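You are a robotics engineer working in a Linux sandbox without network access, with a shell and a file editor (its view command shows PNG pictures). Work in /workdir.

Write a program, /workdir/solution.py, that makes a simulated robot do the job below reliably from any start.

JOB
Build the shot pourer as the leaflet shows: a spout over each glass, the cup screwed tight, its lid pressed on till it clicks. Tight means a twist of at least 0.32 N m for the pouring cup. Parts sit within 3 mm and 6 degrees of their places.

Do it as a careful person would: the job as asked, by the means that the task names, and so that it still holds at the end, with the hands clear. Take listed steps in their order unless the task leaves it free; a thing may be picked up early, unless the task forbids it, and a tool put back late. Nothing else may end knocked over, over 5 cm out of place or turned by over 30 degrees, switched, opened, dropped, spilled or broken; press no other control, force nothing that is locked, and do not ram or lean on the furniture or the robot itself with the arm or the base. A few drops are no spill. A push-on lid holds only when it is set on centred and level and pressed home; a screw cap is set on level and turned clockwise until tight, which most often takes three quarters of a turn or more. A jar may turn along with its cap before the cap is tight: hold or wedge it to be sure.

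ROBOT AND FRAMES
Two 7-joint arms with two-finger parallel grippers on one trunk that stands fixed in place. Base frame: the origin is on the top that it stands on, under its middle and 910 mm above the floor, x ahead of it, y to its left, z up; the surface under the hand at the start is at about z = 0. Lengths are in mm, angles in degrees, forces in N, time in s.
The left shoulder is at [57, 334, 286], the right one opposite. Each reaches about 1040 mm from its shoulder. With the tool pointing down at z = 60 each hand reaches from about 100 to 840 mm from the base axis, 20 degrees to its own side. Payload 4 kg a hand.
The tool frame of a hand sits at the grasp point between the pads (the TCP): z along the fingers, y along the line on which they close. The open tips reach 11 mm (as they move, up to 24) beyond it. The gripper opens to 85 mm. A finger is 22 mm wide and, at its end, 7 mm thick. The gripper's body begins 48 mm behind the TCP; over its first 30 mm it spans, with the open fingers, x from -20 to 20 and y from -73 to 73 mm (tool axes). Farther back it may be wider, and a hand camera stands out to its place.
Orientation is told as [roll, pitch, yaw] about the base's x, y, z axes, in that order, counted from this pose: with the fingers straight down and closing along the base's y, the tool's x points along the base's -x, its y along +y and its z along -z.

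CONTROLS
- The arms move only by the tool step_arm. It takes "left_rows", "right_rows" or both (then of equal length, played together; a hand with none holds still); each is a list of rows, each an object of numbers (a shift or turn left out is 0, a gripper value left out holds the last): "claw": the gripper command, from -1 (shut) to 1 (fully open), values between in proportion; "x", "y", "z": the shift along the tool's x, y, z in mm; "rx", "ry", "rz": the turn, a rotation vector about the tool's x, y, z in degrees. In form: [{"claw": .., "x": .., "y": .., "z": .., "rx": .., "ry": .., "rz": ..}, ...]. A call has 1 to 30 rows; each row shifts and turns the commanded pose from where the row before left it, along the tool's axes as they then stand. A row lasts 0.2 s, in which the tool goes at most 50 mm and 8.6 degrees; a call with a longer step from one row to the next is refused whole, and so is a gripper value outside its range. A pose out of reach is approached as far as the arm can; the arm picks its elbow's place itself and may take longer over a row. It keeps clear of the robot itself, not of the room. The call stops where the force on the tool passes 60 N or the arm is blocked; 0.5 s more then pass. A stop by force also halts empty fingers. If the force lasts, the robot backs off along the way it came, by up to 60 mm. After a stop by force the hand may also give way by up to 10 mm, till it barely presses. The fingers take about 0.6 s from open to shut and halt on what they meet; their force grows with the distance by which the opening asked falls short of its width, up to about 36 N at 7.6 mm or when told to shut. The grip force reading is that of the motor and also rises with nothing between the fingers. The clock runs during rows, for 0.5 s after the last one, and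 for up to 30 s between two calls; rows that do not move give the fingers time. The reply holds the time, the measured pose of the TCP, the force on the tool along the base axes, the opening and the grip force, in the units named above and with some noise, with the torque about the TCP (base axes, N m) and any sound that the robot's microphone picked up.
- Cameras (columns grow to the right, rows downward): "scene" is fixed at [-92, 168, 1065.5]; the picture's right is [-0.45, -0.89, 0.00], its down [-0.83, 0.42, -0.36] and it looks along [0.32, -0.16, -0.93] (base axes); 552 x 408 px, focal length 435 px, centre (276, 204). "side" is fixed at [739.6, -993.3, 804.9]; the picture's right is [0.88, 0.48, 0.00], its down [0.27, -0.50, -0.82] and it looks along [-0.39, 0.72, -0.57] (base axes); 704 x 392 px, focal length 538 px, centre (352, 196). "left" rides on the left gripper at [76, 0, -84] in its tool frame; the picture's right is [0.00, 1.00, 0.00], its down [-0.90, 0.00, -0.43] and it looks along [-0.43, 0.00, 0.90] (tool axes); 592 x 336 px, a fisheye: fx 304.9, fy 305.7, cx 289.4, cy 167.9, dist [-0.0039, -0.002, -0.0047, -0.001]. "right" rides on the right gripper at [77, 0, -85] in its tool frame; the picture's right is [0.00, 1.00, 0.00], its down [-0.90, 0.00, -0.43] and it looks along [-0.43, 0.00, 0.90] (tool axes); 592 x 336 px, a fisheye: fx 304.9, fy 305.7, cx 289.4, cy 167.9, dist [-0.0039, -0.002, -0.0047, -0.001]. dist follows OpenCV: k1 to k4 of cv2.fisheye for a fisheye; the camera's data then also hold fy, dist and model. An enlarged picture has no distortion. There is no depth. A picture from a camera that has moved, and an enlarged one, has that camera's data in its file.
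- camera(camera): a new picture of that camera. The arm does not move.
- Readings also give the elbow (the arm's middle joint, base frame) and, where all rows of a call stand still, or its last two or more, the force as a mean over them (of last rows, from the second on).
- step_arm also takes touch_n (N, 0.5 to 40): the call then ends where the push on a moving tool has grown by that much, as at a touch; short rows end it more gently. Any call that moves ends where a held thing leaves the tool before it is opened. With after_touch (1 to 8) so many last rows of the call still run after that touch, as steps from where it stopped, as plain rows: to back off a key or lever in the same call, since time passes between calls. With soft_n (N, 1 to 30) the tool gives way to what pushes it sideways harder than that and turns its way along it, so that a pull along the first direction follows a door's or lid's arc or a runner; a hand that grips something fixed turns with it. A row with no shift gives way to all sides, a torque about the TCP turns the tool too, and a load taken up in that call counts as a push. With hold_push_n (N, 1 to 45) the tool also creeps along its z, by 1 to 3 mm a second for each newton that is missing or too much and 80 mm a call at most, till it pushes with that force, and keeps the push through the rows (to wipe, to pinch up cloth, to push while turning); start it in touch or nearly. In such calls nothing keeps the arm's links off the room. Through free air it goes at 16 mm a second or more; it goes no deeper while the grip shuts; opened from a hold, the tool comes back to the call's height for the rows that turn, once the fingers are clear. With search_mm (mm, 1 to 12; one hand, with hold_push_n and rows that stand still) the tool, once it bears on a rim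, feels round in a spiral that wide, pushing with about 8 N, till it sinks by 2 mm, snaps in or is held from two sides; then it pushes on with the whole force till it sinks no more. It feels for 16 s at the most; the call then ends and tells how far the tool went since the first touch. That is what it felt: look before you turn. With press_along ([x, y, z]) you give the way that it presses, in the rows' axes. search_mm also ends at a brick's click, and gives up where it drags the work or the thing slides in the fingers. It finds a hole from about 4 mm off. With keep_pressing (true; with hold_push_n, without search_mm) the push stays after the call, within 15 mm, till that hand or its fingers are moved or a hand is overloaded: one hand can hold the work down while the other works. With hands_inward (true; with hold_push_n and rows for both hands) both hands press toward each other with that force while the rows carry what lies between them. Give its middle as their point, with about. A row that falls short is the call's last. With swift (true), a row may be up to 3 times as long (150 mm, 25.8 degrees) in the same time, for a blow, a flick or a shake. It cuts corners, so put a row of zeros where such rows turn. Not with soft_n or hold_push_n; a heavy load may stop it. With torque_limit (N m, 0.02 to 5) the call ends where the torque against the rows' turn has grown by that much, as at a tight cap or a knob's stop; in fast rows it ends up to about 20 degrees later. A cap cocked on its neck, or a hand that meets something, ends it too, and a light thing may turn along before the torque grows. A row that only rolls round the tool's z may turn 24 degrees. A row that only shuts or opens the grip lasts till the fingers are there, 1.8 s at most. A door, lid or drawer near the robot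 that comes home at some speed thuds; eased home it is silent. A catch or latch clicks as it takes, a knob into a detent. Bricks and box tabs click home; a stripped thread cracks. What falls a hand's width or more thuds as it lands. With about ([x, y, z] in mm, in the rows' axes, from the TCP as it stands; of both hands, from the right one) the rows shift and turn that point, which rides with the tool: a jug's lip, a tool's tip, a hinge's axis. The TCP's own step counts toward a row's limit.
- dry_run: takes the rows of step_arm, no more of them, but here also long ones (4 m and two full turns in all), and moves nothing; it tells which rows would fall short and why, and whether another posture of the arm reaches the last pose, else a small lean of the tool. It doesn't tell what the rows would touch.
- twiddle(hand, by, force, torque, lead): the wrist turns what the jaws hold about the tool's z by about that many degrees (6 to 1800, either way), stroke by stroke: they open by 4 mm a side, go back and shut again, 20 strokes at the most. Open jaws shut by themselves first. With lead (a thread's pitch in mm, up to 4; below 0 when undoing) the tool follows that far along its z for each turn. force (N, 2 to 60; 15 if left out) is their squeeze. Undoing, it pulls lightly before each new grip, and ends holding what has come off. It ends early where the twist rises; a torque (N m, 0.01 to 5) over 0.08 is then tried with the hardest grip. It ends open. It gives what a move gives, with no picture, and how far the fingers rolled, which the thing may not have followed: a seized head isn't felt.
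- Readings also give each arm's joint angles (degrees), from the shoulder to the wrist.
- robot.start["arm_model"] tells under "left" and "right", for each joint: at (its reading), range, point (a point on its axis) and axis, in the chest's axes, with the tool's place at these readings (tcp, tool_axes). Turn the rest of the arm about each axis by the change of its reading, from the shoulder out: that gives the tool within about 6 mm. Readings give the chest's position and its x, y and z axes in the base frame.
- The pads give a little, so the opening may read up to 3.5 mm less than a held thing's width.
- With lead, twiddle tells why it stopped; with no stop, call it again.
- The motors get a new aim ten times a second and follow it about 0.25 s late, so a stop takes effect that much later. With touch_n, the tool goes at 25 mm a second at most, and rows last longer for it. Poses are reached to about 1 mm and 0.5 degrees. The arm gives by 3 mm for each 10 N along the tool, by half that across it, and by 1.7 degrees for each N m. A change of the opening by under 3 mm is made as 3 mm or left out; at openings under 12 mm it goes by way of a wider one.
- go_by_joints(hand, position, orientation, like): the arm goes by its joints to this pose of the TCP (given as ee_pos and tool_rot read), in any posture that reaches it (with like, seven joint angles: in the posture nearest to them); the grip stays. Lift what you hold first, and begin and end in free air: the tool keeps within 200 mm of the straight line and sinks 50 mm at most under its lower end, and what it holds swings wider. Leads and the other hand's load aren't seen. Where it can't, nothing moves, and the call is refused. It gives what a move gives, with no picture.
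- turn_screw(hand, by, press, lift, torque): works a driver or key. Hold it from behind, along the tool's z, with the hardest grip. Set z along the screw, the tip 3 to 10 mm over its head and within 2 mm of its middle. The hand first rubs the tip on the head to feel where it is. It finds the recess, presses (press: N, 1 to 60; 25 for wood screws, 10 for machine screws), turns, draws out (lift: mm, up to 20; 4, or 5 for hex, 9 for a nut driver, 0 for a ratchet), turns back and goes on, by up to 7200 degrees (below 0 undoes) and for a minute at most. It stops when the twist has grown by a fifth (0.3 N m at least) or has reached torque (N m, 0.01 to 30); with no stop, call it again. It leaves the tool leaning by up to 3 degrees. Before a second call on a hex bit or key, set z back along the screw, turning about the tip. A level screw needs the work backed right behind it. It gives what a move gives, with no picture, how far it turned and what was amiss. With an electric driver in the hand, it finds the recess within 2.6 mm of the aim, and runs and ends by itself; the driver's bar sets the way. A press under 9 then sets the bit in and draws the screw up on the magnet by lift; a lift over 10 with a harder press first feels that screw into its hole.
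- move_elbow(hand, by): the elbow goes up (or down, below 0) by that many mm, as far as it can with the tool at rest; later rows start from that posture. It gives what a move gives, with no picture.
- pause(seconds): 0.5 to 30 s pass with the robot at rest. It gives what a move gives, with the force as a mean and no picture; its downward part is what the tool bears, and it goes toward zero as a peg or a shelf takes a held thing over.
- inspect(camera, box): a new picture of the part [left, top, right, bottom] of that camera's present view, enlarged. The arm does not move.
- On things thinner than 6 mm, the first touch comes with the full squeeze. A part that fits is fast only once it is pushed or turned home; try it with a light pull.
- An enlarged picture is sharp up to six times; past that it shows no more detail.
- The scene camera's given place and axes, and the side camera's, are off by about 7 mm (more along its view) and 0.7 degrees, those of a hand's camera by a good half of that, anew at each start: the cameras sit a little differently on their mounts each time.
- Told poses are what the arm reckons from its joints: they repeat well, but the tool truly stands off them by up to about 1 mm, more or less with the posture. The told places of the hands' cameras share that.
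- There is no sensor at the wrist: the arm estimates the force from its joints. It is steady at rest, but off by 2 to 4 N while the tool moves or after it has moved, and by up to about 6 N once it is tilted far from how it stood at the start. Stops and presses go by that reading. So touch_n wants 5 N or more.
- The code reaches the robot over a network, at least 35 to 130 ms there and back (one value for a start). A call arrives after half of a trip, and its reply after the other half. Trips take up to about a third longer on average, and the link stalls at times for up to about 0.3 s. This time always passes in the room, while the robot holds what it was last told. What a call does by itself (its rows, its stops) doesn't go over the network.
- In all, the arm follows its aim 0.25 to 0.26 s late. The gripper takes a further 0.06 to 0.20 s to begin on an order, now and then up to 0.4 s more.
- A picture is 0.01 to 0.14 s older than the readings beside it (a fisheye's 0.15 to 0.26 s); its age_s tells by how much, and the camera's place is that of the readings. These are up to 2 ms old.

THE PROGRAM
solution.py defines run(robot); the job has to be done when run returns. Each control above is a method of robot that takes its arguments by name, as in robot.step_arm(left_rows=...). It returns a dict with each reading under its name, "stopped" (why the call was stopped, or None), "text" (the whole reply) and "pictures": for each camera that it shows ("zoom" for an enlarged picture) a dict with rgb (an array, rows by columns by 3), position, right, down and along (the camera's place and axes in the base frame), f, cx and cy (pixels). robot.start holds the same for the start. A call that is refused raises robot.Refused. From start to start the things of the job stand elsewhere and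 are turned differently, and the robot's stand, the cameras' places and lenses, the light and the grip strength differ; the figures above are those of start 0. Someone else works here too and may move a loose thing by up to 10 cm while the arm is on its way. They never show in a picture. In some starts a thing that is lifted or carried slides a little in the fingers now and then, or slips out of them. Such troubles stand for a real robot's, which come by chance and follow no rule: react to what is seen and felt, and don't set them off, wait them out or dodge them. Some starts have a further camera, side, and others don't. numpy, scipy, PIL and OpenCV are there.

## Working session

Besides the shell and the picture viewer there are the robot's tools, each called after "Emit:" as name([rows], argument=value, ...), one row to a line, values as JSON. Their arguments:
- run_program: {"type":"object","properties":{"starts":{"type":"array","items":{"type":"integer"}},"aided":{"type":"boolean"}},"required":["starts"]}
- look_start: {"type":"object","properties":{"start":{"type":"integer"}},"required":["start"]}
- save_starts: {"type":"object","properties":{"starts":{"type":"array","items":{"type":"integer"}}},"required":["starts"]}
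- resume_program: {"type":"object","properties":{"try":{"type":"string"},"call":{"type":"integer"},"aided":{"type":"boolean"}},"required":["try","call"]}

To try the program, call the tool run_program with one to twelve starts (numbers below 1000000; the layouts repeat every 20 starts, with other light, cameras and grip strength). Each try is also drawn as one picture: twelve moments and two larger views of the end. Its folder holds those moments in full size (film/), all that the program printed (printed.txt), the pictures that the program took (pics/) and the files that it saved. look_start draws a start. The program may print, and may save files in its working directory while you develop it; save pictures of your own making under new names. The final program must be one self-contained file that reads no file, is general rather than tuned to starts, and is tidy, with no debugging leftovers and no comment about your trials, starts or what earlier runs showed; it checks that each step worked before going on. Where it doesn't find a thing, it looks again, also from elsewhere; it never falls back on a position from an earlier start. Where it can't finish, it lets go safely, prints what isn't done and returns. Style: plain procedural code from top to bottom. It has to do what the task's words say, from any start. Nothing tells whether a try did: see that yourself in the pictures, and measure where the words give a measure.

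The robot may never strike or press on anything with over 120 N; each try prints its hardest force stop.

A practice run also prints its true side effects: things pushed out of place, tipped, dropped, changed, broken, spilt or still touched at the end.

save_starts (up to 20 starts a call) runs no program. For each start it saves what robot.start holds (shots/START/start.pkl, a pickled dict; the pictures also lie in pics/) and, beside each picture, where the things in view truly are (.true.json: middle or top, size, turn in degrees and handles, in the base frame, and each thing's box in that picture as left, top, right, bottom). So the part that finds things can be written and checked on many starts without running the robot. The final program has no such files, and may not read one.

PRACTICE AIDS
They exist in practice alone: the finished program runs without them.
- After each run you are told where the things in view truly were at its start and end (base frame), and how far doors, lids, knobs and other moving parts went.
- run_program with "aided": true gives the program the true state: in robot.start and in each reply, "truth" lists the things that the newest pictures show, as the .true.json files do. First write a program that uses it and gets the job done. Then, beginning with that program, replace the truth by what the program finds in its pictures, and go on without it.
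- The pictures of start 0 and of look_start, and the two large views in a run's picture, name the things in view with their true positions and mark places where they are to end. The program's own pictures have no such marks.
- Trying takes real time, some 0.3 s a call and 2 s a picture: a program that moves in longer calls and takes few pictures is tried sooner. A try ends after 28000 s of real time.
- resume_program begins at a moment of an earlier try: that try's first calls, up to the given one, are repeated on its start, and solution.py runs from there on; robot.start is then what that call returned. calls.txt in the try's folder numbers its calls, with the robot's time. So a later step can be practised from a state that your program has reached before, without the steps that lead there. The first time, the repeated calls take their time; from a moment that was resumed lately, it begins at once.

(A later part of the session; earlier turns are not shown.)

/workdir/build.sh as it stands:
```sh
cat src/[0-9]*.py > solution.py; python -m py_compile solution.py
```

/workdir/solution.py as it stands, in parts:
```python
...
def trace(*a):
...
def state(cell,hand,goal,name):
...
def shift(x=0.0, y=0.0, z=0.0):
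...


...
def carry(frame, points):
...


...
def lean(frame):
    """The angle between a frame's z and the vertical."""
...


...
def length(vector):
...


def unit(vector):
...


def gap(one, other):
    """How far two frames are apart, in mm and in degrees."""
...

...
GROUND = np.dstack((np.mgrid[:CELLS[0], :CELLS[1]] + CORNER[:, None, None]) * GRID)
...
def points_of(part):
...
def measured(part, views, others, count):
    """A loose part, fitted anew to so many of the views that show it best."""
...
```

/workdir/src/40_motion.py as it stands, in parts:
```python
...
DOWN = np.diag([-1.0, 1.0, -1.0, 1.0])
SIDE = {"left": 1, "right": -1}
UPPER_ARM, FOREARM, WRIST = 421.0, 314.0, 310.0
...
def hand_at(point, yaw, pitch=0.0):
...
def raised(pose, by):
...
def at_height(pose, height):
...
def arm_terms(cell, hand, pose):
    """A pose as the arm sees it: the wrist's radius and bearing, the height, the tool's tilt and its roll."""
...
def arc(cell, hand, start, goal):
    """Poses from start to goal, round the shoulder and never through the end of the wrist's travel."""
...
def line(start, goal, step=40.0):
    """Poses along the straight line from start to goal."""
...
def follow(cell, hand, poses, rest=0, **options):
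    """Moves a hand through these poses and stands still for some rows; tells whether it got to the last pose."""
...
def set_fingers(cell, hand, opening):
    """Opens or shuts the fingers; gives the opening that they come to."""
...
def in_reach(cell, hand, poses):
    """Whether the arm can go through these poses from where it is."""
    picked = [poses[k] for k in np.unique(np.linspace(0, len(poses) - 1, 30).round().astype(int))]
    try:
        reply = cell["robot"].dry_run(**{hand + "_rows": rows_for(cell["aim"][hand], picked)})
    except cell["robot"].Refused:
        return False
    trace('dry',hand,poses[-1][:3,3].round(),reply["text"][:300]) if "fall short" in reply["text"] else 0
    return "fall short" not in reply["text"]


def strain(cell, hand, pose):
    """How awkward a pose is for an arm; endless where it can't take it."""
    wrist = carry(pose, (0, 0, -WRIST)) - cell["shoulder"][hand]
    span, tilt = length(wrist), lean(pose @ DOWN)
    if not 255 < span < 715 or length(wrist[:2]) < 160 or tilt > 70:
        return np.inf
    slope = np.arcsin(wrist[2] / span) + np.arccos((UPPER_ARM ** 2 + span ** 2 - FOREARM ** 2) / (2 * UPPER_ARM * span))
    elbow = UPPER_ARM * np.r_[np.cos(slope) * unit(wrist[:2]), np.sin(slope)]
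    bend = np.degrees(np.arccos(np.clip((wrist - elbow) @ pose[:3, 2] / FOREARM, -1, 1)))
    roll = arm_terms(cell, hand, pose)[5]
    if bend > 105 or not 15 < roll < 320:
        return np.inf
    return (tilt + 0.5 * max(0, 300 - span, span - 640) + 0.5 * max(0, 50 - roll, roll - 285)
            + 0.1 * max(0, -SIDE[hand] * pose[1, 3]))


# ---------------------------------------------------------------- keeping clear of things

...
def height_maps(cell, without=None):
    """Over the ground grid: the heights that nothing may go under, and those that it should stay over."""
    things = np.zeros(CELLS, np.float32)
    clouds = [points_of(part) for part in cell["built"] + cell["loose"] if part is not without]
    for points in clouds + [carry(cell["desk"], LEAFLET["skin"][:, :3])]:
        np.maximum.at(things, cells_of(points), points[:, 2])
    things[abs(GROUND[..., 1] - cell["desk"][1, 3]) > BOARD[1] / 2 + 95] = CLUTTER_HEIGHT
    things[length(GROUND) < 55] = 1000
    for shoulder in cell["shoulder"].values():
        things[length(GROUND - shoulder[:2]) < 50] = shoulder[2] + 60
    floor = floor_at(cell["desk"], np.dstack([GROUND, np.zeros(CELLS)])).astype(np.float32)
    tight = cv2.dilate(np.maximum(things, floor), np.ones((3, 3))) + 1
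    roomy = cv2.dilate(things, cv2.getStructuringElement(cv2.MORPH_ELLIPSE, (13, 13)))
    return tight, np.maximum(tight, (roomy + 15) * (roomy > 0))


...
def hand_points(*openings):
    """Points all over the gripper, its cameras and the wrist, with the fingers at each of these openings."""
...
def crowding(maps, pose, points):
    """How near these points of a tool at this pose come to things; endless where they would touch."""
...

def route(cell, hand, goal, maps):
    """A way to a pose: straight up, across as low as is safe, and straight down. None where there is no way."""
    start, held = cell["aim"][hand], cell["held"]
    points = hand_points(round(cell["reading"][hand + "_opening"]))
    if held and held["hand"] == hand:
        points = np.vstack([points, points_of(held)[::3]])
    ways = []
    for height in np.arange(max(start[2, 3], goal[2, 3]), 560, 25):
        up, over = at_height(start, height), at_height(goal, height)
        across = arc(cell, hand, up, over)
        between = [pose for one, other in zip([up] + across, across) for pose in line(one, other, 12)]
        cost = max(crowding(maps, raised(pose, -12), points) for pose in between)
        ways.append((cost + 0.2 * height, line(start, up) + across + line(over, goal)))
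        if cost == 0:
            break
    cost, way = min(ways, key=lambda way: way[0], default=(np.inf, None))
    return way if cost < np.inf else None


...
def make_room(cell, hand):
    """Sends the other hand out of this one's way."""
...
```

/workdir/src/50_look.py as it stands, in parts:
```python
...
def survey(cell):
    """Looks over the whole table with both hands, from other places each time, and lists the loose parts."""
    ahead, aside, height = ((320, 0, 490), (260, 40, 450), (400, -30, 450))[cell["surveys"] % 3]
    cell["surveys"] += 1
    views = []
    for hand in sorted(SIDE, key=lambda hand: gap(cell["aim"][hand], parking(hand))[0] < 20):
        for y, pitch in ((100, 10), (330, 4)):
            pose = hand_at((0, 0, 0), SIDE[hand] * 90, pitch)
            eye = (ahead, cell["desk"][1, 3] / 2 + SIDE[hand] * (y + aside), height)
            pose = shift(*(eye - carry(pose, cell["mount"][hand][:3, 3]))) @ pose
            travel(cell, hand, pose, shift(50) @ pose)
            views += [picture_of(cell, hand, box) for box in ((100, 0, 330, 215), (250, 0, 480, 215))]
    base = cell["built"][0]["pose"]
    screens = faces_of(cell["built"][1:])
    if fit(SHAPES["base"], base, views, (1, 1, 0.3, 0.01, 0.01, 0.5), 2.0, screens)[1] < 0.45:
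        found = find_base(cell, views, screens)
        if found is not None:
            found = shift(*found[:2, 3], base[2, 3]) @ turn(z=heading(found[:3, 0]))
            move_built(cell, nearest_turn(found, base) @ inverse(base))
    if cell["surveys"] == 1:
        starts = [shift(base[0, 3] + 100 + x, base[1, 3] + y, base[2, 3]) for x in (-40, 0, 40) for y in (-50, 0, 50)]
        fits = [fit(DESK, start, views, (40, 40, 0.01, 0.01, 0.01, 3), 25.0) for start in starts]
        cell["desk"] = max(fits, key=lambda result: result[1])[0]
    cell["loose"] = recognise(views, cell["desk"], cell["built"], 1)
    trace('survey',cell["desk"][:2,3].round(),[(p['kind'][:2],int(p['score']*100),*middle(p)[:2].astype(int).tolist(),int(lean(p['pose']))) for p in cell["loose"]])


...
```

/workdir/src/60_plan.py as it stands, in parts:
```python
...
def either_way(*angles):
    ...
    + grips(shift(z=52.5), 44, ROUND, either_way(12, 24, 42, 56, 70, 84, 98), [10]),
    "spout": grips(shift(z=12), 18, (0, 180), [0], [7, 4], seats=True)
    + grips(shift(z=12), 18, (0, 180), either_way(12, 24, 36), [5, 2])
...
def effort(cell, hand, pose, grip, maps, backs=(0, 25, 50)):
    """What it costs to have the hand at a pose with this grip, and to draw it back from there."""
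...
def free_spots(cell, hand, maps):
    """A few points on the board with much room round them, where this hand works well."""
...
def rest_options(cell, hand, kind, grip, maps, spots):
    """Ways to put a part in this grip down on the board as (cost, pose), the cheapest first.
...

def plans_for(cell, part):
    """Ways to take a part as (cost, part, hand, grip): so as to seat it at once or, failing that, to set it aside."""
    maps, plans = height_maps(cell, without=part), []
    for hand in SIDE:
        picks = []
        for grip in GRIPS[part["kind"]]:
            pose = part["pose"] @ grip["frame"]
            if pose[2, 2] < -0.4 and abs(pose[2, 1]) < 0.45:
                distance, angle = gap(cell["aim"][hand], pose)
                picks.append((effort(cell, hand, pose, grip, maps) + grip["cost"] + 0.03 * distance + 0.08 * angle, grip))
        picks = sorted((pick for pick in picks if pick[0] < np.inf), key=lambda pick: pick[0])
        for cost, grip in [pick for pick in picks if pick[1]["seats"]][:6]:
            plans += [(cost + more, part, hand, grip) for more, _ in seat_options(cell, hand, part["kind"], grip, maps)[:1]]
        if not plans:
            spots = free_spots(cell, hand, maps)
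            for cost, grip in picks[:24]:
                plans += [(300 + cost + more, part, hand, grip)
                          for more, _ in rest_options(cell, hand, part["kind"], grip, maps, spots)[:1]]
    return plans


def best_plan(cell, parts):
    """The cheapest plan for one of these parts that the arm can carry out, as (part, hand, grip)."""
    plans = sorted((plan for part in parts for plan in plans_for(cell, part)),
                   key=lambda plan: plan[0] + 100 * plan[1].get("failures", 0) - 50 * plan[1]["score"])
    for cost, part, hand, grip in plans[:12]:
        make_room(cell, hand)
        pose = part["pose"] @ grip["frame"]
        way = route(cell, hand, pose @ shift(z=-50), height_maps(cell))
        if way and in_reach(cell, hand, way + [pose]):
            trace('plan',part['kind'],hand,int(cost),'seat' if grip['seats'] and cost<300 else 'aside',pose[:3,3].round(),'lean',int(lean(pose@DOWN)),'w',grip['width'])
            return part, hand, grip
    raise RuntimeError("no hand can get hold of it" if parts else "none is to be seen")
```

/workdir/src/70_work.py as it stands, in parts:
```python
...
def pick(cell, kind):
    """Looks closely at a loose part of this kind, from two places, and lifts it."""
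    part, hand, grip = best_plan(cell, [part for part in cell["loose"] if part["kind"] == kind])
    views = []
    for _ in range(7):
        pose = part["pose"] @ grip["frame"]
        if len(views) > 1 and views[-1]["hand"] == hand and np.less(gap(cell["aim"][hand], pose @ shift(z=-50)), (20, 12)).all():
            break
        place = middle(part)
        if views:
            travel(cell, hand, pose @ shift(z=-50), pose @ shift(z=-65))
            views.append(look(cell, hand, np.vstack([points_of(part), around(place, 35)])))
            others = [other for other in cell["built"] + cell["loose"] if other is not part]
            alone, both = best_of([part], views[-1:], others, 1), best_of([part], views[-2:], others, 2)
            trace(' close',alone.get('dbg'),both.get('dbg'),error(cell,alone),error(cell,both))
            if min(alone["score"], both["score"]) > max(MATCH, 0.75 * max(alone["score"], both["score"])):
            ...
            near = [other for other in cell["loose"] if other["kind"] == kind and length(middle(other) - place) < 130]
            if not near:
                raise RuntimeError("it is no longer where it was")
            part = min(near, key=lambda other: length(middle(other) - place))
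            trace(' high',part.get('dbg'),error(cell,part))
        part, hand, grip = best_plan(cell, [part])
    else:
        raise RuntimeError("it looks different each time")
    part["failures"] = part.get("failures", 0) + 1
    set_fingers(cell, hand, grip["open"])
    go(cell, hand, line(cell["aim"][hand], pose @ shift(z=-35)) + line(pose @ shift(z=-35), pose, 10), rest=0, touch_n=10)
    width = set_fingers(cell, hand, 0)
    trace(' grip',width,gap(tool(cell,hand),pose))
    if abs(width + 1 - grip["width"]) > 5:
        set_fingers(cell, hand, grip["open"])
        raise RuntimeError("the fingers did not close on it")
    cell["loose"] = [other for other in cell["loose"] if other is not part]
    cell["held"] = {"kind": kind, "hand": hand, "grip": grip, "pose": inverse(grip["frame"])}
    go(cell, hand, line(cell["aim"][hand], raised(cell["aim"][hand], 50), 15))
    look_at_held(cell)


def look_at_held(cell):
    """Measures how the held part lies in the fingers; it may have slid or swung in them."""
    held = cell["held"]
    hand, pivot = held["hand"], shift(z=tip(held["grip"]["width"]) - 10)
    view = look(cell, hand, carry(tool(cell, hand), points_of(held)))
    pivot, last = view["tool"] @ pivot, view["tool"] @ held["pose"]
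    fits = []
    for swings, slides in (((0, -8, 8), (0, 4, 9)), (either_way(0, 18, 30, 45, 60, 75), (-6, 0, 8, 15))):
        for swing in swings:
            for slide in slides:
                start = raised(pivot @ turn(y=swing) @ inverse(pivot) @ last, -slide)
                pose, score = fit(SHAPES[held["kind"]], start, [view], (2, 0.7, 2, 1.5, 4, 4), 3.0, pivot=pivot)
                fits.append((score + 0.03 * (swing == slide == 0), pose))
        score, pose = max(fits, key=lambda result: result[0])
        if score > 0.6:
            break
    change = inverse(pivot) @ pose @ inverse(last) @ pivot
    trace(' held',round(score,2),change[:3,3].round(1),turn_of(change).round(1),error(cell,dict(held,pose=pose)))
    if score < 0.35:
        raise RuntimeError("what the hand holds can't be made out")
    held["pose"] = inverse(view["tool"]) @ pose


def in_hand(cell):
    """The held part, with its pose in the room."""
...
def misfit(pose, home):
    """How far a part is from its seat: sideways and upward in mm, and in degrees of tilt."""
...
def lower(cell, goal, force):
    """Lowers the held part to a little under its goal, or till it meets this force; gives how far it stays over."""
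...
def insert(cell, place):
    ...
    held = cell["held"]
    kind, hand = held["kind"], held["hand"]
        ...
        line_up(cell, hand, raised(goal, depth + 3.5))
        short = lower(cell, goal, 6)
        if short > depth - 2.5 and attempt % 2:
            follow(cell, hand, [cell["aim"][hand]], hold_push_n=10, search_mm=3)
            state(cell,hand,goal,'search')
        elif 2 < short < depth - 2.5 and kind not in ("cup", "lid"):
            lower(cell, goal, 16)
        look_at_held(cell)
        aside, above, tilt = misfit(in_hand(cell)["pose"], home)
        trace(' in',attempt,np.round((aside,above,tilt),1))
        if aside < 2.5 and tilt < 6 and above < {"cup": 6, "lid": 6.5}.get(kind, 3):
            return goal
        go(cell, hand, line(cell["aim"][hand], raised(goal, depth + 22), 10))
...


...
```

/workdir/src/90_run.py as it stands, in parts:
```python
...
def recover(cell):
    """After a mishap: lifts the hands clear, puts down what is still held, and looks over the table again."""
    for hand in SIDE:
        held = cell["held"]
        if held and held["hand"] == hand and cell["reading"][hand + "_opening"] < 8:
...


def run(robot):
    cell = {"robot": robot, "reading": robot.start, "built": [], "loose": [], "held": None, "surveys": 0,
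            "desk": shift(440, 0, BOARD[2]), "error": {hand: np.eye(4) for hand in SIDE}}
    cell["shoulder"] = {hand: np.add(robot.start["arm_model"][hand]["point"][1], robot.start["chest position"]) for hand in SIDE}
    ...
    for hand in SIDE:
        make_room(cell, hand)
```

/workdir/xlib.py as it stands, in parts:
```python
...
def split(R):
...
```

View /workdir/v/a.png

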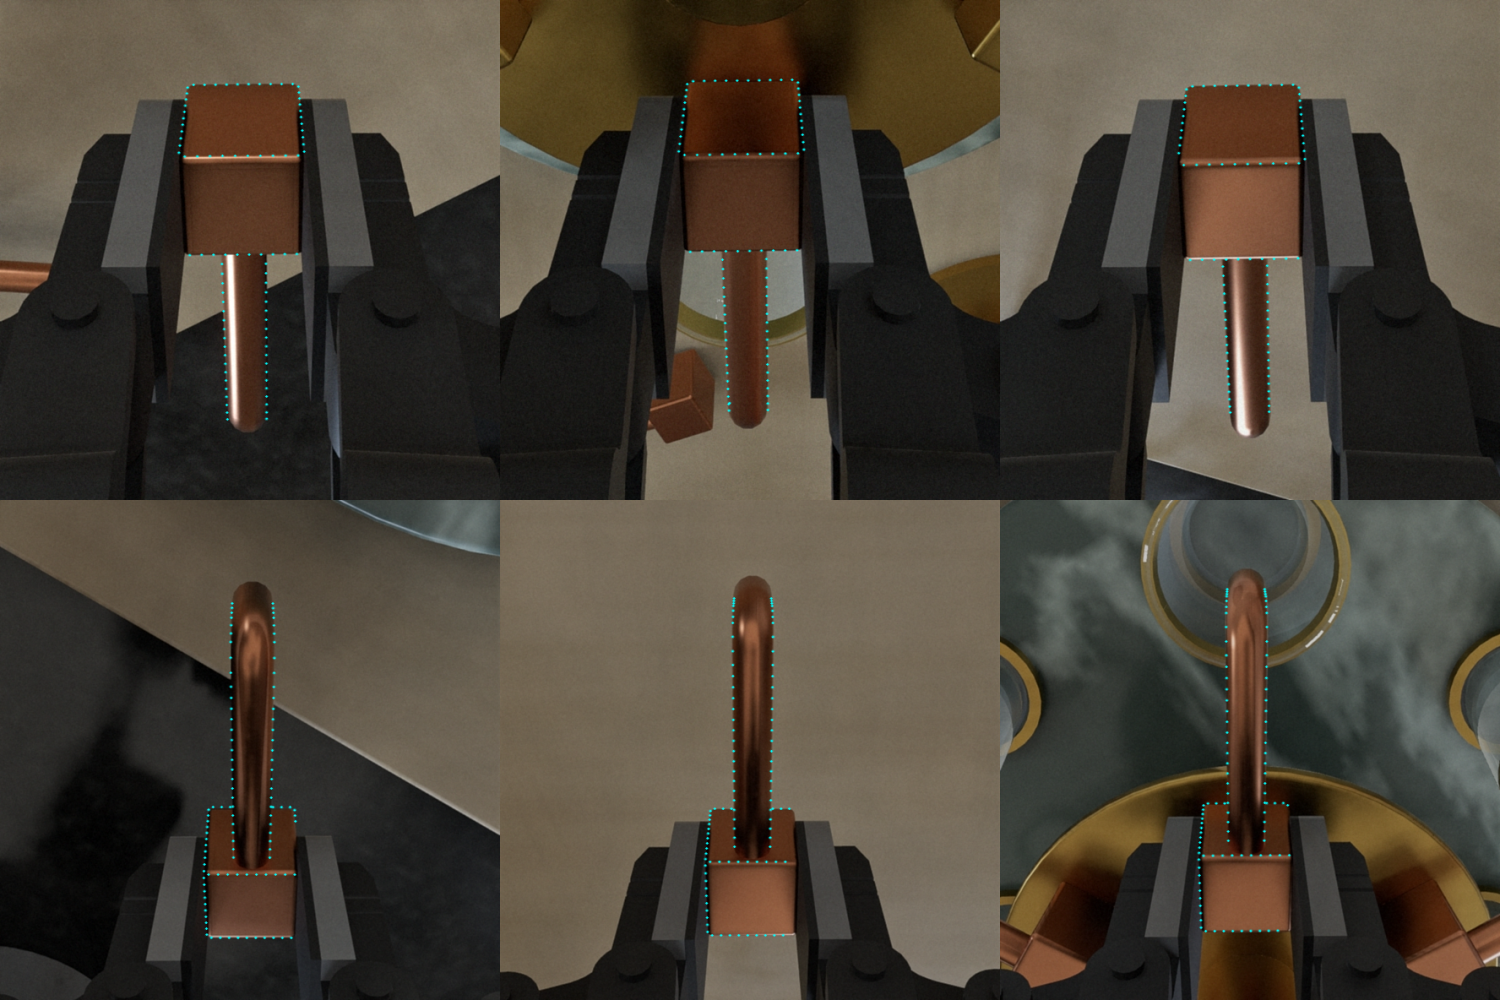

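```bash
cd /workdir && python - <<'E'
s=open('src/40_motion.py').read()
s=s.replace('''    things[length(GROUND) < 55] = 1000
''','''    things[length(GROUND) < 53] = 55
    things[(GROUND[..., 0] < 71) & (abs(GROUND[..., 1]) < 26)] = 95
    things[(GROUND[..., 0] < 20) & (abs(GROUND[..., 1]) < 22)] = 1000
''')
a=s.index('def strain');b=s.index('# ---------------------------------------------------------------- keeping')
s=s[:a]+'''def stretch(cell, hand, pose):
    """How far the elbow or the wrist is past its easy range at a pose, in units that reach 1 near its end."""
    wrist = carry(pose, (0, 0, -WRIST)) - cell["shoulder"][hand]
    span = length(wrist)
    spread = (UPPER_ARM ** 2 + span ** 2 - FOREARM ** 2) / (2 * UPPER_ARM * span)
    slope = np.arcsin(wrist[2] / span) + np.arccos(min(spread, 1))
    elbow = UPPER_ARM * np.r_[np.cos(slope) * unit(wrist[:2]), np.sin(slope)]
    bend = np.degrees(np.arccos(unit(wrist - elbow) @ pose[:3, 2] * 0.999))
    return max(0, (300 - span) / 45, (span - 640) / 75, (190 - length(wrist[:2])) / 30, (bend - 90) / 15)


def strain(cell, hand, pose):
    """How awkward a pose is for an arm; endless where it can't take it."""
    stretched, tilt, roll = stretch(cell, hand, pose), lean(pose @ DOWN), arm_terms(cell, hand, pose)[5]
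    if stretched > 1 or tilt > 70 or not 15 < roll < 320:
        return np.inf
    return tilt + 30 * stretched + 0.5 * max(0, 50 - roll, roll - 285) + 0.1 * max(0, -SIDE[hand] * pose[1, 3])


'''+s[b:]
a=s.index('def route')
s=s[:a]+'''def routes(cell, hand, goal, maps):
    """Ways to a pose, the best first: straight up, across as low as is safe, and straight down."""
    start, held = cell["aim"][hand], cell["held"]
    points = hand_points(round(cell["reading"][hand + "_opening"]))
    if held and held["hand"] == hand:
        points = np.vstack([points, points_of(held)[::3]])
    ways = []
    for height in np.arange(min(start[2, 3], goal[2, 3]), 560, 25):
        up, over = (at_height(pose, max(height, pose[2, 3])) for pose in (start, goal))
        across = arc(cell, hand, up, over)
        between = [pose for one, other in zip([up] + across, across) for pose in line(one, other, 12)]
        cost = max(crowding(maps, raised(pose, -12), points) for pose in between)
        if cost < np.inf:
            awkward = max(stretch(cell, hand, pose) for pose in [up] + across)
            ways.append((cost + 0.2 * height + 200 * max(0, awkward - 1), line(start, up) + across + line(over, goal)))
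        if cost == 0:
            break
    return [way for _, way in sorted(ways, key=lambda way: way[0])]


def go(cell, hand, way, rest=2, **options):
    """Follows a way to its end. After a push the arm's aim is a little off, which a second move makes good."""
    arrived = follow(cell, hand, way, rest, **options)
    if not arrived and not cell["reading"]["stopped"] and gap(cell["aim"][hand], way[-1])[0] < 25:
        trace('  again',(cell['aim'][hand]-way[-1])[:3,3].round(1))
        arrived = follow(cell, hand, line(cell["aim"][hand], way[-1], 10), rest, **options)
    if not arrived:
        raise RuntimeError(f"the {hand} hand did not get where it was sent ({cell['reading'].get('stopped')})")


def move_to(cell, hand, *goals):
    """Takes a hand to the first of these poses that it can reach; gives that pose's number."""
    maps = height_maps(cell)
    for number, goal in enumerate(goals):
        for way in routes(cell, hand, goal, maps)[:3] if strain(cell, hand, goal) < np.inf else ():
            if in_reach(cell, hand, way):
                go(cell, hand, way)
                return number
    raise RuntimeError(f"the {hand} hand has no way to its work")


def parking(hand):
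    return hand_at((340, SIDE[hand] * 480, 400), SIDE[hand] * 90)


def park(cell, hand):
    if gap(cell["aim"][hand], parking(hand))[0] > 70:
        move_to(cell, hand, parking(hand), shift(50, 0, -40) @ parking(hand))


def travel(cell, hand, *goals):
    """Like move_to, with the other hand sent out of the way first."""
    park(cell, "left" if hand == "right" else "right")
    return move_to(cell, hand, *goals)
'''
s=s.replace('reply["text"][:300]','reply["text"][:200].split("(row")[-1]')
open('src/40_motion.py','w').write(s)

s=open('src/50_look.py').read()
s=s.replace('parking(hand))[0] < 20','parking(hand))[0] < 70')
open('src/50_look.py','w').write(s)

s=open('src/60_plan.py').read()
s=s.replace('[0], [7, 4], seats=True)','[0], [7, 4, 1], seats=True)')
s=s.replace('''                picks.append((effort(cell, hand, pose, grip, maps) + grip["cost"] + 0.03 * distance + 0.08 * angle, grip))
''','''                failures = sum(hand == other and np.less(gap(pose, tried), (15, 20)).all() for other, tried in cell["failed"])
                cost = effort(cell, hand, pose, grip, maps) + grip["cost"] + 0.03 * distance + 0.08 * angle + 160 * failures
                picks.append((cost, grip))
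''')
s=s.replace('''        if not plans:
            spots = free_spots(cell, hand, maps)
            for cost, grip in picks[:24]:
                plans += [(300 + cost + more, part, hand, grip)
                          for more, _ in rest_options(cell, hand, part["kind"], grip, maps, spots)[:1]]
    return plans
''','''        if aside:
            spots = free_spots(cell, hand, maps)
            for cost, grip in picks[:24]:
                plans += [(300 + cost + more, part, hand, grip)
                          for more, _ in rest_options(cell, hand, part["kind"], grip, maps, spots)[:1]]
    return plans
''')
s=s.replace('''def plans_for(cell, part):
    """Ways to take a part as (cost, part, hand, grip): so as to seat it at once or, failing that, to set it aside."""''','''def plans_for(cell, part, aside):
    """Ways to take a part as (cost, part, hand, grip): so as to seat it at once or, if asked for, to set it aside."""''')
a=s.index('def best_plan')
s=s[:a]+'''def best_plan(cell, parts):
    """The cheapest plan for one of these parts, as (part, hand, grip)."""
    for aside in (False, True):
        plans = [plan for part in parts for plan in plans_for(cell, part, aside)]
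        if plans:
            cost, part, hand, grip = min(plans, key=lambda plan: plan[0] - 50 * plan[1]["score"])
            if aside or cost < 300:
                pose = part["pose"] @ grip["frame"]
                trace('plan',part['kind'],hand,int(cost),'seat' if grip['seats'] and cost<300 else 'aside',pose[:3,3].round(),'lean',int(lean(pose@DOWN)),'w',grip['width'])
                return part, hand, grip
    raise RuntimeError("no hand can get hold of it" if parts else "none is to be seen")


'''
open('src/60_plan.py','w').write(s)

s=open('src/70_work.py').read()
s=s.replace('''        pose = part["pose"] @ grip["frame"]
        if len(views) > 1''','''        pose = part["pose"] @ grip["frame"]
        cell["trying"] = (hand, pose)
        if len(views) > 1''')
s=s.replace('''    part["failures"] = part.get("failures", 0) + 1
    set_fingers(cell, hand, grip["open"])
    go(cell, hand, line(cell["aim"][hand], pose @ shift(z=-35)) + line(pose @ shift(z=-35), pose, 10), rest=0, touch_n=10)
''','''    way = line(cell["aim"][hand], pose @ shift(z=-35)) + line(pose @ shift(z=-35), pose, 10)
    if not in_reach(cell, hand, way):
        raise RuntimeError("it is out of reach")
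    set_fingers(cell, hand, grip["open"])
    go(cell, hand, way, rest=0, touch_n=10)
''')
s=s.replace('''    go(cell, hand, line(cell["aim"][hand], raised(cell["aim"][hand], 50), 15))
    look_at_held(cell)
''','''    cell["trying"] = None
    go(cell, hand, line(cell["aim"][hand], raised(cell["aim"][hand], 50), 15))
    look_at_held(cell)
''')
s=s.replace('(either_way(0, 18, 30, 45, 60, 75), (-6, 0, 8, 15))','([0], (-12, -6, 13, 17, 21, 25)), (either_way(18, 30, 45, 60, 75), (0, 8, 15))')
s=s.replace('''        if score > 0.6:
            break
    change''','''        if score > 0.68:
            break
    change''')
a=s.index('        short = lower(cell, goal, 6)');b=s.index('        if aside < 2.5 and tilt')
s=s[:a]+'''        short = lower(cell, goal, 6)
        if kind in ("column", "hub", "glass") and 2 < short < depth - 2:
            lower(cell, goal, 16)
        elif short > {"cup": 6, "lid": 6.5}.get(kind, 3) and attempt % 2 == (kind == "glass"):
            follow(cell, hand, [cell["aim"][hand]], hold_push_n=8, search_mm=2.5)
            state(cell,hand,goal,'search')
            follow(cell, hand, [raised(cell["aim"][hand], 3.5)], rest=2)
        look_at_held(cell)
        aside, above, tilt = misfit(in_hand(cell)["pose"], home)
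        trace(' in',attempt,np.round((aside,above,tilt),1),hand,((in_hand(cell)['pose']-home)[:3,3]@goal[:3,:3]).round(2),int(held['pose'][0,0]>0))
'''+s[b:]
open('src/70_work.py','w').write(s)

s=open('src/90_run.py').read()
s=s.replace('"surveys": 0,','"surveys": 0,\n            "trying": None, "failed": [],')
s=s.replace('''    for hand in SIDE:
        held = cell["held"]''','''    cell["failed"] += [cell["trying"]] if cell["trying"] else []
    cell["trying"] = None
    for hand in SIDE:
        held = cell["held"]''')
s=s.replace('make_room(cell, hand)','park(cell, hand)')
open('src/90_run.py','w').write(s)
E
sh build.sh; grep -n "make_room\|route(" solution.py
```

```text
(no output)
```

Emit:
run_program(starts=[0,2,5], aided=true)

```text
start 0: the program ran to its end; ended at 1267 s after 887 calls; force stops 0; side effects: sp spout3 is still touched; picture: runs/011_start0/film.png
truly, at the start (base frame, mm): marble base middle [339.0, 20.0, 29.0], turned -90.0 degrees; walnut column middle [530.0, 349.0, 47.0], turned 139.0 degrees; brass hub middle [304.0, 395.0, 35.0], turned -90.0 degrees; shot glass middle [172.0, 137.0, 37.0], turned 107.0 degrees; copper spout middle [169.0, 0.0, 15.0], turned 31.0 degrees; shot glass middle [279.0, 211.0, 37.0], turned 107.0 degrees; copper spout middle [290.0, -376.0, 19.0], turned -40.0 degrees; shot glass middle [407.0, 406.0, 37.0], turned -109.0 degrees; copper spout middle [179.0, -156.0, 19.0], turned -51.0 degrees; shot glass middle [533.0, 287.0, 37.0], turned -101.0 degrees; copper spout middle [194.0, -317.0, 19.0], turned 101.0 degrees; shot glass middle [355.0, 196.0, 37.0], turned -79.0 degrees; copper spout middle [294.0, -205.0, 19.0], turned -157.0 degrees; shot glass middle [455.0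, 282.0, 37.0], turned -156.0 degrees; copper spout middle [368.0, -375.0, 19.0], turned -123.0 degrees; pouring cup middle [430.0, -196.0, 57.0], turned 82.0 degrees
truly, at the end (base frame, mm): marble base middle [340.0, 20.0, 29.0], turned -90.0 degrees; walnut column middle [339.0, 20.0, 67.0], turned 150.0 degrees; brass hub middle [340.0, 19.0, 113.0], turned -150.0 degrees; shot glass middle [254.0, 69.0, 57.0], turned 167.0 degrees; copper spout middle [169.0, 0.0, 15.0], turned 31.0 degrees; shot glass middle [339.0, 119.0, 57.0], turned -73.0 degrees; copper spout middle [290.0, -376.0, 19.0], turned -40.0 degrees; shot glass middle [255.0, -29.0, 57.0], turned 132.0 degrees; copper spout middle [340.0, 503.0, 377.0], turned 90.0 degrees; shot glass middle [340.0, -78.0, 57.0], turned -86.0 degrees; copper spout middle [194.0, -317.0, 19.0], turned 101.0 degrees; shot glass middle [425.0, 70.0, 57.0], turned 102.0 degrees; copper spout middle [340.0, -49.0, 116.0], turned -90.0 degrees; shot glass middle [425.0, -29.0, 57.0], turned 144.0 degrees; copper spout middle [403.0, -332.0, 19.0], turned -123.0 degrees; pouring cup middle [430.0, -196.0, 57.0], turned 82.0 degrees

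start 2: the program ran to its end; ended at 870 s after 705 calls; force stops 0; side effects: sp spout6 is still touched; picture: runs/011_start2/film.png
truly, at the start (base frame, mm): marble base middle [339.0, 20.0, 29.0], turned -90.0 degrees; walnut column middle [512.0, 305.0, 47.0], turned 77.0 degrees; brass hub middle [298.0, 413.0, 35.0], turned 83.0 degrees; shot glass middle [198.0, 235.0, 37.0], turned 32.0 degrees; copper spout middle [135.0, 58.0, 15.0], turned 163.0 degrees; shot glass middle [99.0, 155.0, 28.0], turned -39.0 degrees; copper spout middle [161.0, -184.0, 15.0], turned 63.0 degrees; shot glass middle [315.0, 212.0, 37.0], turned -13.0 degrees; copper spout middle [276.0, -281.0, 19.0], turned 122.0 degrees; shot glass middle [453.0, 346.0, 37.0], turned 167.0 degrees; copper spout middle [204.0, -282.0, 19.0], turned 56.0 degrees; shot glass middle [374.0, 301.0, 37.0], turned -1.0 degrees; copper spout middle [510.0, -294.0, 19.0], turned -2.0 degrees; shot glass middle [493.0, 412.0, 37.0], turned -81.0 degrees; copper spout middle [342.0, -261.0, 19.0], turned 85.0 degrees; pouring cup middle [450.0, -205.0, 57.0], turned -90.0 degrees
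truly, at the end (base frame, mm): marble base middle [340.0, 20.0, 29.0], turned -90.0 degrees; walnut column middle [339.0, 20.0, 67.0], turned 91.0 degrees; brass hub middle [348.0, -128.0, 37.0], turned -89.0 degrees; shot glass middle [341.0, 119.0, 57.0], turned -28.0 degrees; copper spout middle [290.0, -197.0, 18.0], turned -172.0 degrees; shot glass middle [255.0, 70.0, 57.0], turned 21.0 degrees; copper spout middle [161.0, -184.0, 15.0], turned 63.0 degrees; shot glass middle [425.0, 69.0, 57.0], turned 166.0 degrees; copper spout middle [276.0, -281.0, 19.0], turned 122.0 degrees; shot glass middle [425.0, -30.0, 57.0], turned -104.0 degrees; copper spout middle [204.0, -282.0, 19.0], turned 56.0 degrees; shot glass middle [254.0, -29.0, 57.0], turned 179.0 degrees; copper spout middle [510.0, -294.0, 19.0], turned -2.0 degrees; shot glass middle [333.0, -31.0, 50.0], turned -165.0 degrees; copper spout middle [340.0, -455.0, 379.0], turned 90.0 degrees; pouring cup middle [450.0, -205.0, 57.0], turned -90.0 degrees

start 5: the program ran to its end; ended at 749 s after 547 calls; force stops 0; side effects: none; picture: runs/011_start5/film.png
truly, at the start (base frame, mm): marble base middle [339.0, 20.0, 29.0], turned -90.0 degrees; walnut column middle [440.0, 457.0, 47.0], turned -70.0 degrees; brass hub middle [304.0, 395.0, 35.0], turned -90.0 degrees; shot glass middle [179.0, 284.0, 37.0], turned -67.0 degrees; copper spout middle [177.0, -207.0, 19.0], turned 76.0 degrees; shot glass middle [96.0, 22.0, 28.0], turned -174.0 degrees; copper spout middle [260.0, -166.0, 19.0], turned -176.0 degrees; shot glass middle [370.0, 216.0, 37.0], turned -78.0 degrees; copper spout middle [155.0, -344.0, 16.0], turned -142.0 degrees; shot glass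 middle [452.0, 210.0, 37.0], turned 159.0 degrees; copper spout middle [177.0, -26.0, 19.0], turned 65.0 degrees; shot glass middle [499.0, 327.0, 37.0], turned -53.0 degrees; copper spout middle [312.0, -247.0, 19.0], turned 162.0 degrees; shot glass middle [397.0, 294.0, 37.0], turned 77.0 degrees; copper spout middle [456.0, -163.0, 19.0], turned 35.0 degrees; pouring cup middle [535.0, -313.0, 57.0], turned -95.0 degrees
truly, at the end (base frame, mm): marble base middle [339.0, 20.0, 29.0], turned -90.0 degrees; walnut column middle [339.0, 20.0, 66.0], turned -92.0 degrees; brass hub middle [340.0, 20.0, 113.0], turned -94.0 degrees; shot glass middle [254.0, 69.0, 57.0], turned 53.0 degrees; copper spout middle [283.0, 59.0, 118.0], turned 146.0 degrees; shot glass middle [338.0, 118.0, 57.0], turned -114.0 degrees; copper spout middle [278.0, -9.0, 118.0], turned -154.0 degrees; shot glass middle [424.0, -29.0, 57.0], turned -138.0 degrees; copper spout middle [401.0, 50.0, 118.0], turned 27.0 degrees; shot glass middle [424.0, 70.0, 57.0], turned -67.0 degrees; copper spout middle [345.0, 88.0, 118.0], turned 87.0 degrees; shot glass middle [254.0, -29.0, 57.0], turned -174.0 degrees; copper spout middle [334.0, -47.0, 118.0], turned -94.0 degrees; shot glass middle [339.0, -78.0, 57.0], turned 120.0 degrees; copper spout middle [396.0, -18.0, 118.0], turned -34.0 degrees; pouring cup middle [340.0, 21.0, 176.0], turned -90.0 degrees
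```

```bash
cd /workdir; for s in 0 2 5; do echo "== $s"; grep -n "MISHAP" runs/011_start$s/trace.txt | cut -c1-170; done; echo; grep -v "  line\|survey\|plan \| high\| close\| grip" runs/011_start5/trace.txt | cut -c1-150 | tail -75
```

```text
== 0
139:349 p83 MISHAP spout no hand can get hold of it
181:460 p109 MISHAP spout it won't go into its seat
225:590 p136 MISHAP spout it won't go into its seat
252:684 p156 MISHAP spout the left hand did not get where it was sent (stopped in row 4 (left hand): the held thing left the tool; the commanded pose is now the measured 
294:824 p182 MISHAP spout it won't go into its seat
338:969 p209 MISHAP spout it won't go into its seat
382:1112 p236 MISHAP spout it won't go into its seat
426:1263 p263 MISHAP spout it won't go into its seat
== 2
185:434 p104 MISHAP spout it won't go into its seat
229:534 p131 MISHAP spout it won't go into its seat
243:588 p145 MISHAP spout the hub isn't where it was
256:643 p159 MISHAP spout the hub isn't where it was
269:696 p173 MISHAP spout the hub isn't where it was
282:752 p187 MISHAP spout the hub isn't where it was
295:809 p201 MISHAP spout the hub isn't where it was
308:865 p215 MISHAP spout the hub isn't where it was
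== 5

387 p94  SEATED spout 0.83 [ 0.8 -0.2  1.1] e[0.3 1.8 0.2] t1/4
400 p97  held 0.95 [ 1.6 -0.2  0.8] [-0.   2.2 -0.4] e[-1.9  1.2 -1.8] t2/0
403 p98  held 0.91 [ 0.4 -0.   0.2] [ 0.1 -2.8  0.1] e[-1.4 -0.1 -1.5] t3/2
403 p99  carrier 0.81 [-0.5  0.2  0.6] [ 0.  -0.2 -1.5]
409 p99   lower6 [ 0.5  0.  -1.3] [2.0, -2.3, 1.7] [0.34, 0.25, 0.08] 18.0  
409 p100  held 0.85 [ 0.2  0.  -0.2] [-0.1  1.  -0. ] e[-1.6  1.1 -1.6] t1/1
409 p100  in 0 [ 1.1 -1.1  1.4] right [1.1  0.11 1.08] 0
412 p101  carrier 0.8 [-0.5  0.2  0.6] [ 0.2 -0.3 -2. ]
412 p102  SEATED spout 0.81 [0.4 0.7 2.3] e[-0.6  0.9 -0.7] t3/4
425 p105  held 0.93 [ 0.5 -0.1  0.8] [-0.2 -0.7 -0. ] e[-0.9  0.9 -0.3] t1/1
428 p106  held 0.94 [-0.2 -0.   0.1] [-0.   0.6 -0. ] e[-0.4  0.2 -0.1] t1/1
428 p107  carrier 0.68 [-0.1 -0.7  0.6] [ 0.3 -0.2 -1.4]
433 p107   lower6 [ 1.   1.1 -0.5] [-1.5, 1.1, 2.6] [-0.04, -0.22, -0.05] 18.0  
433 p108  held 0.92 [-0.3 -0.   0.6] [ 0.   0.7 -0. ] e[-0.1  0.1 -0.2] t1/1
433 p108  in 0 [ 1.4 -1.1  0.7] right [1.06 0.99 1.13] 1
436 p109  carrier 0.74 [-0.4 -0.5  0.4] [-0.  -0.1 -0.8]
436 p110  SEATED spout 0.83 [0.3 0.9 1.6] e[-0.8  0.2  0.3] t1/4
450 p113  held 0.97 [ 1.2 -0.2  0.7] [ 0.1  0.8 -0.5] e[-1.6  1.5 -1.5] t1/0
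455 p114  held 0.97 [0.3 0.  0.2] [ 0.1 -2.1 -0. ] e[-0.2 -0.6 -0.3] t2/0
455 p115  carrier 0.81 [-0.3 -0.4  0.4] [ 0.1 -0.1 -0.7]
463 p115   lower6 [-0.4 -0.5 -1.3] [-0.1, -2.8, 2.0] [0.21, -0.13, 0.04] 18.0  
463 p116  held 0.81 [-0.3  0.  -0.2] [0.1 1.7 0.1] e[-0.6 -0.7 -0.9] t2/2
463 p116  in 0 [ 0.5 -1.1  1.6] right [-0.39 -0.32  1.06] 0
466 p117  carrier 0.81 [-0.4 -0.6  0.4] [ 0.3 -0.2 -0.9]
466 p118  SEATED spout 0.84 [1.  0.4 2.5] e[-0.6 -0.5 -1.4] t3/4
486 p121  held 0.95 [ 0.5 -0.  -0.5] [-0.1  9.2  0.3] e[ 0.5  0.4 -1.3] t1/0
492 p122  held 0.95 [-0.1  0.   0. ] [-0.1  0.3 -0. ] e[-0.4  0.2 -0.8] t1/1
495 p122  aside [358. 259.   9.] 0 tool 14 -0.5 stopped in row 6 (left hand): the force on the tool changed by as much as was asked; the commanded pos
510 p125  held 0.94 [-0.1  0.   0.1] [0.  1.8 0. ] e[-0.   0.9 -2.7] t2/0
514 p126  held 0.81 [ 0.4 -0.1  0.2] [ 0.1 -3.1  0.3] e[-0.3  1.4 -0.9] t3/2
514 p127  carrier 0.85 [0.1 0.2 0.2] [ 0.1  0.  -1. ]
523 p127   lower6 [ 0.3  0.9 -1.6] [-1.5, 0.6, 2.2] [0.09, -0.23, -0.04] 18.0  
523 p128  held 0.8 [ 0.3  0.1 -0.4] [ 0.   1.  -0.4] e[-0.   0.6 -1.5] t0/1
523 p128  in 0 [ 0.8 -1.2  0.7] left [ 0.17 -0.74  1.23] 0
526 p129  carrier 0.84 [ 0.1 -0.4 -0.6] [-0.1 -0.2 -1.2]
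526 p130  SEATED spout 0.89 [1.  0.8 1.8] e[ 0.1  0.2 -1. ] t2/3
526 p130 dry left [ 143. -358.  193.]  16: joint 4, 6 at its end (1 is at the shoulder); short by 30.0 mm and 4.0 degrees; no clear posture reaches th
526 p130 dry left [ 143. -358.  193.]  16: joint 6 at its end (1 is at the shoulder); short by 15.0 mm and 2.0 degrees; no clear posture reaches the l
526 p130 dry left [ 143. -358.  193.]  15: joint 6 at its end (1 is at the shoulder); short by 6.0 mm and 1.0 degrees; no clear posture reaches the la
540 p133  held 0.97 [ 0.1  0.1 -0.5] [-0.2  1.7 -0.7] e[-0.3  1.2 -0.5] t10/11
546 p134  held 0.95 [-0.1 -0.   0. ] [-0.   0.8  0.2] e[-0.6  1.3 -1.1] t1/1
549 p134  aside [382. 259.   9.] 0 tool 26 -0.3 stopped in row 6 (left hand): the force on the tool changed by as much as was asked; the commanded pos
564 p137  held 0.97 [-0.8  0.   0.1] [ 0.1  1.5 -0.1] e[-0.   0.5 -2.2] t2/0
568 p138  held 0.98 [ 0.3 -0.   0.2] [ 0.1 -2.8  0.2] e[ 0.3  0.2 -0.9] t3/1
568 p139  carrier 0.8 [-1.1 -0.6 -0.5] [ 0.  -0.3 -0.3]
577 p139   lower6 [ 0.4 -0.2 -0.6] [0.4, 1.7, 3.5] [-0.01, -0.07, -0.06] 18.0  
577 p140  held 0.87 [ 0.3  0.1 -0.4] [-0.   0.6 -0.1] e[-1.1  0.9 -0.8] t0/1
577 p140  in 0 [ 0.5 -0.2  0.5] left [ 0.23 -0.39  0.18] 0
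580 p141  carrier 0.86 [-1.  -1.  -0.5] [-0.1 -0.   0.1]
580 p142  SEATED spout 0.8 [0.5 0.3 2. ] e[ 0.1  0.  -1.6] t2/4
598 p145  held 0.73 [ 0.9 -0.1 -0.3] [0.2 0.3 0. ] e[-0.5 -0.8  0.6] t0/0
603 p146  held 0.66 [-0.1  0.   0.1] [-0.  -0.  -0.1] e[-0.4 -0.3  0.1] t0/0
603 p147  carrier 0.86 [-0.6 -0.4  0.2] [-0.  -0.2 -0. ]
610 p147   lower6 [0.3 0.6 4.6] [0.8, -0.7, -3.3] [0.06, 0.08, 0.01] 55.6 TOUCH 
610 p148  held 0.62 [-0. -0.  0.] [-0.1 -0.2 -0. ] e[0.1 0.1 0.4] t0/0
610 p148  in 0 [0.9 4.6 0.3] right [ 0.58  0.71 -4.59] 1
635 p148   twiddle [0.2 0.8 3.3] [0.8, -1.4, 0.6] [0.26, 0.05, 0.0] 70.4  {'fingers rolled': 360.0, 'strokes': 3}
669 p148   twiddle [0.4 0.8 1.7] [-2.5, 0.5, 0.7] [-0.09, -0.46, -0.09] 70.4  {'fingers rolled': 360.0, 'strokes': 3}
703 p148   twiddle [1.6 1.5 0.2] [-0.5, -0.8, -2.0] [0.04, -0.21, -0.14] 70.4  {'fingers rolled': 360.0, 'strokes': 3}
706 p149  carrier 0.83 [ 0.7 -0.  -0.1] [0.  0.1 0. ]
706 p150  SEATED cup 0.67 [ 0.4 -1.1  0.5] e[ 1.2  1.3 -0. ] t0/0
720 p153  held 0.77 [ 1.9 -0.2  0.1] [ 0.1 -0.1  0. ] [ 429. -393.   76.] t0
725 p154  held 0.79 [ 1.4 -0.  -0.1] [-0.1 -2.  -0.1] [310.  15. 263.] t2
725 p155  carrier 0.62 [0.1 0.4 0.2] [ 0.3 -0.  -0. ]
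730 p155   lower6 [0.  0.2 2.3] [2.3, -2.9, 1.6] [0.35, 0.22, -0.05] 21.6 TOUCH 
730 p156  held 0.8 [ 0.2 -0.   0.1] [ 0.1 -2.4  0. ] [337.  22. 236.] t2
730 p156  in 0 [1.  2.1 2.2] right [-0.83 -0.36 -2.17] 0
732 p156   press15 [1.3 0.7 0.9] [1.5, -1.3, 15.0] [-0.11, -0.11, -0.11] 21.6  {'heard': 'snap'}
734 p156   press25 [ 2.6  1.9 -0.9] [0.7, -2.5, 23.5] [-0.01, -0.15, -0.05] 21.6  
736 p156   press35 [ 3.2  1.9 -7. ] [1.4, -4.4, 33.3] [-0.23, 0.18, -0.02] 21.6  
739 p156   press45 [ 3.7  2.3 -7.2] [-0.5, -6.3, 45.1] [-0.49, 0.28, -0.03] 21.6  
740 p156   back [ 2.4  0.9 -7.1] [2.7, -3.3, 16.3] [0.2, 0.38, -0.07] 21.6  
743 p156   again [ -1.3  -0.6 -10.2]
744 p157  carrier 0.45 [0.3 0.5 0. ] [-0.   0.4 -0. ]
744 p158  SEATED lid 0.86 [0.9 1.1 2.6] [340.  22. 234.] t3
```

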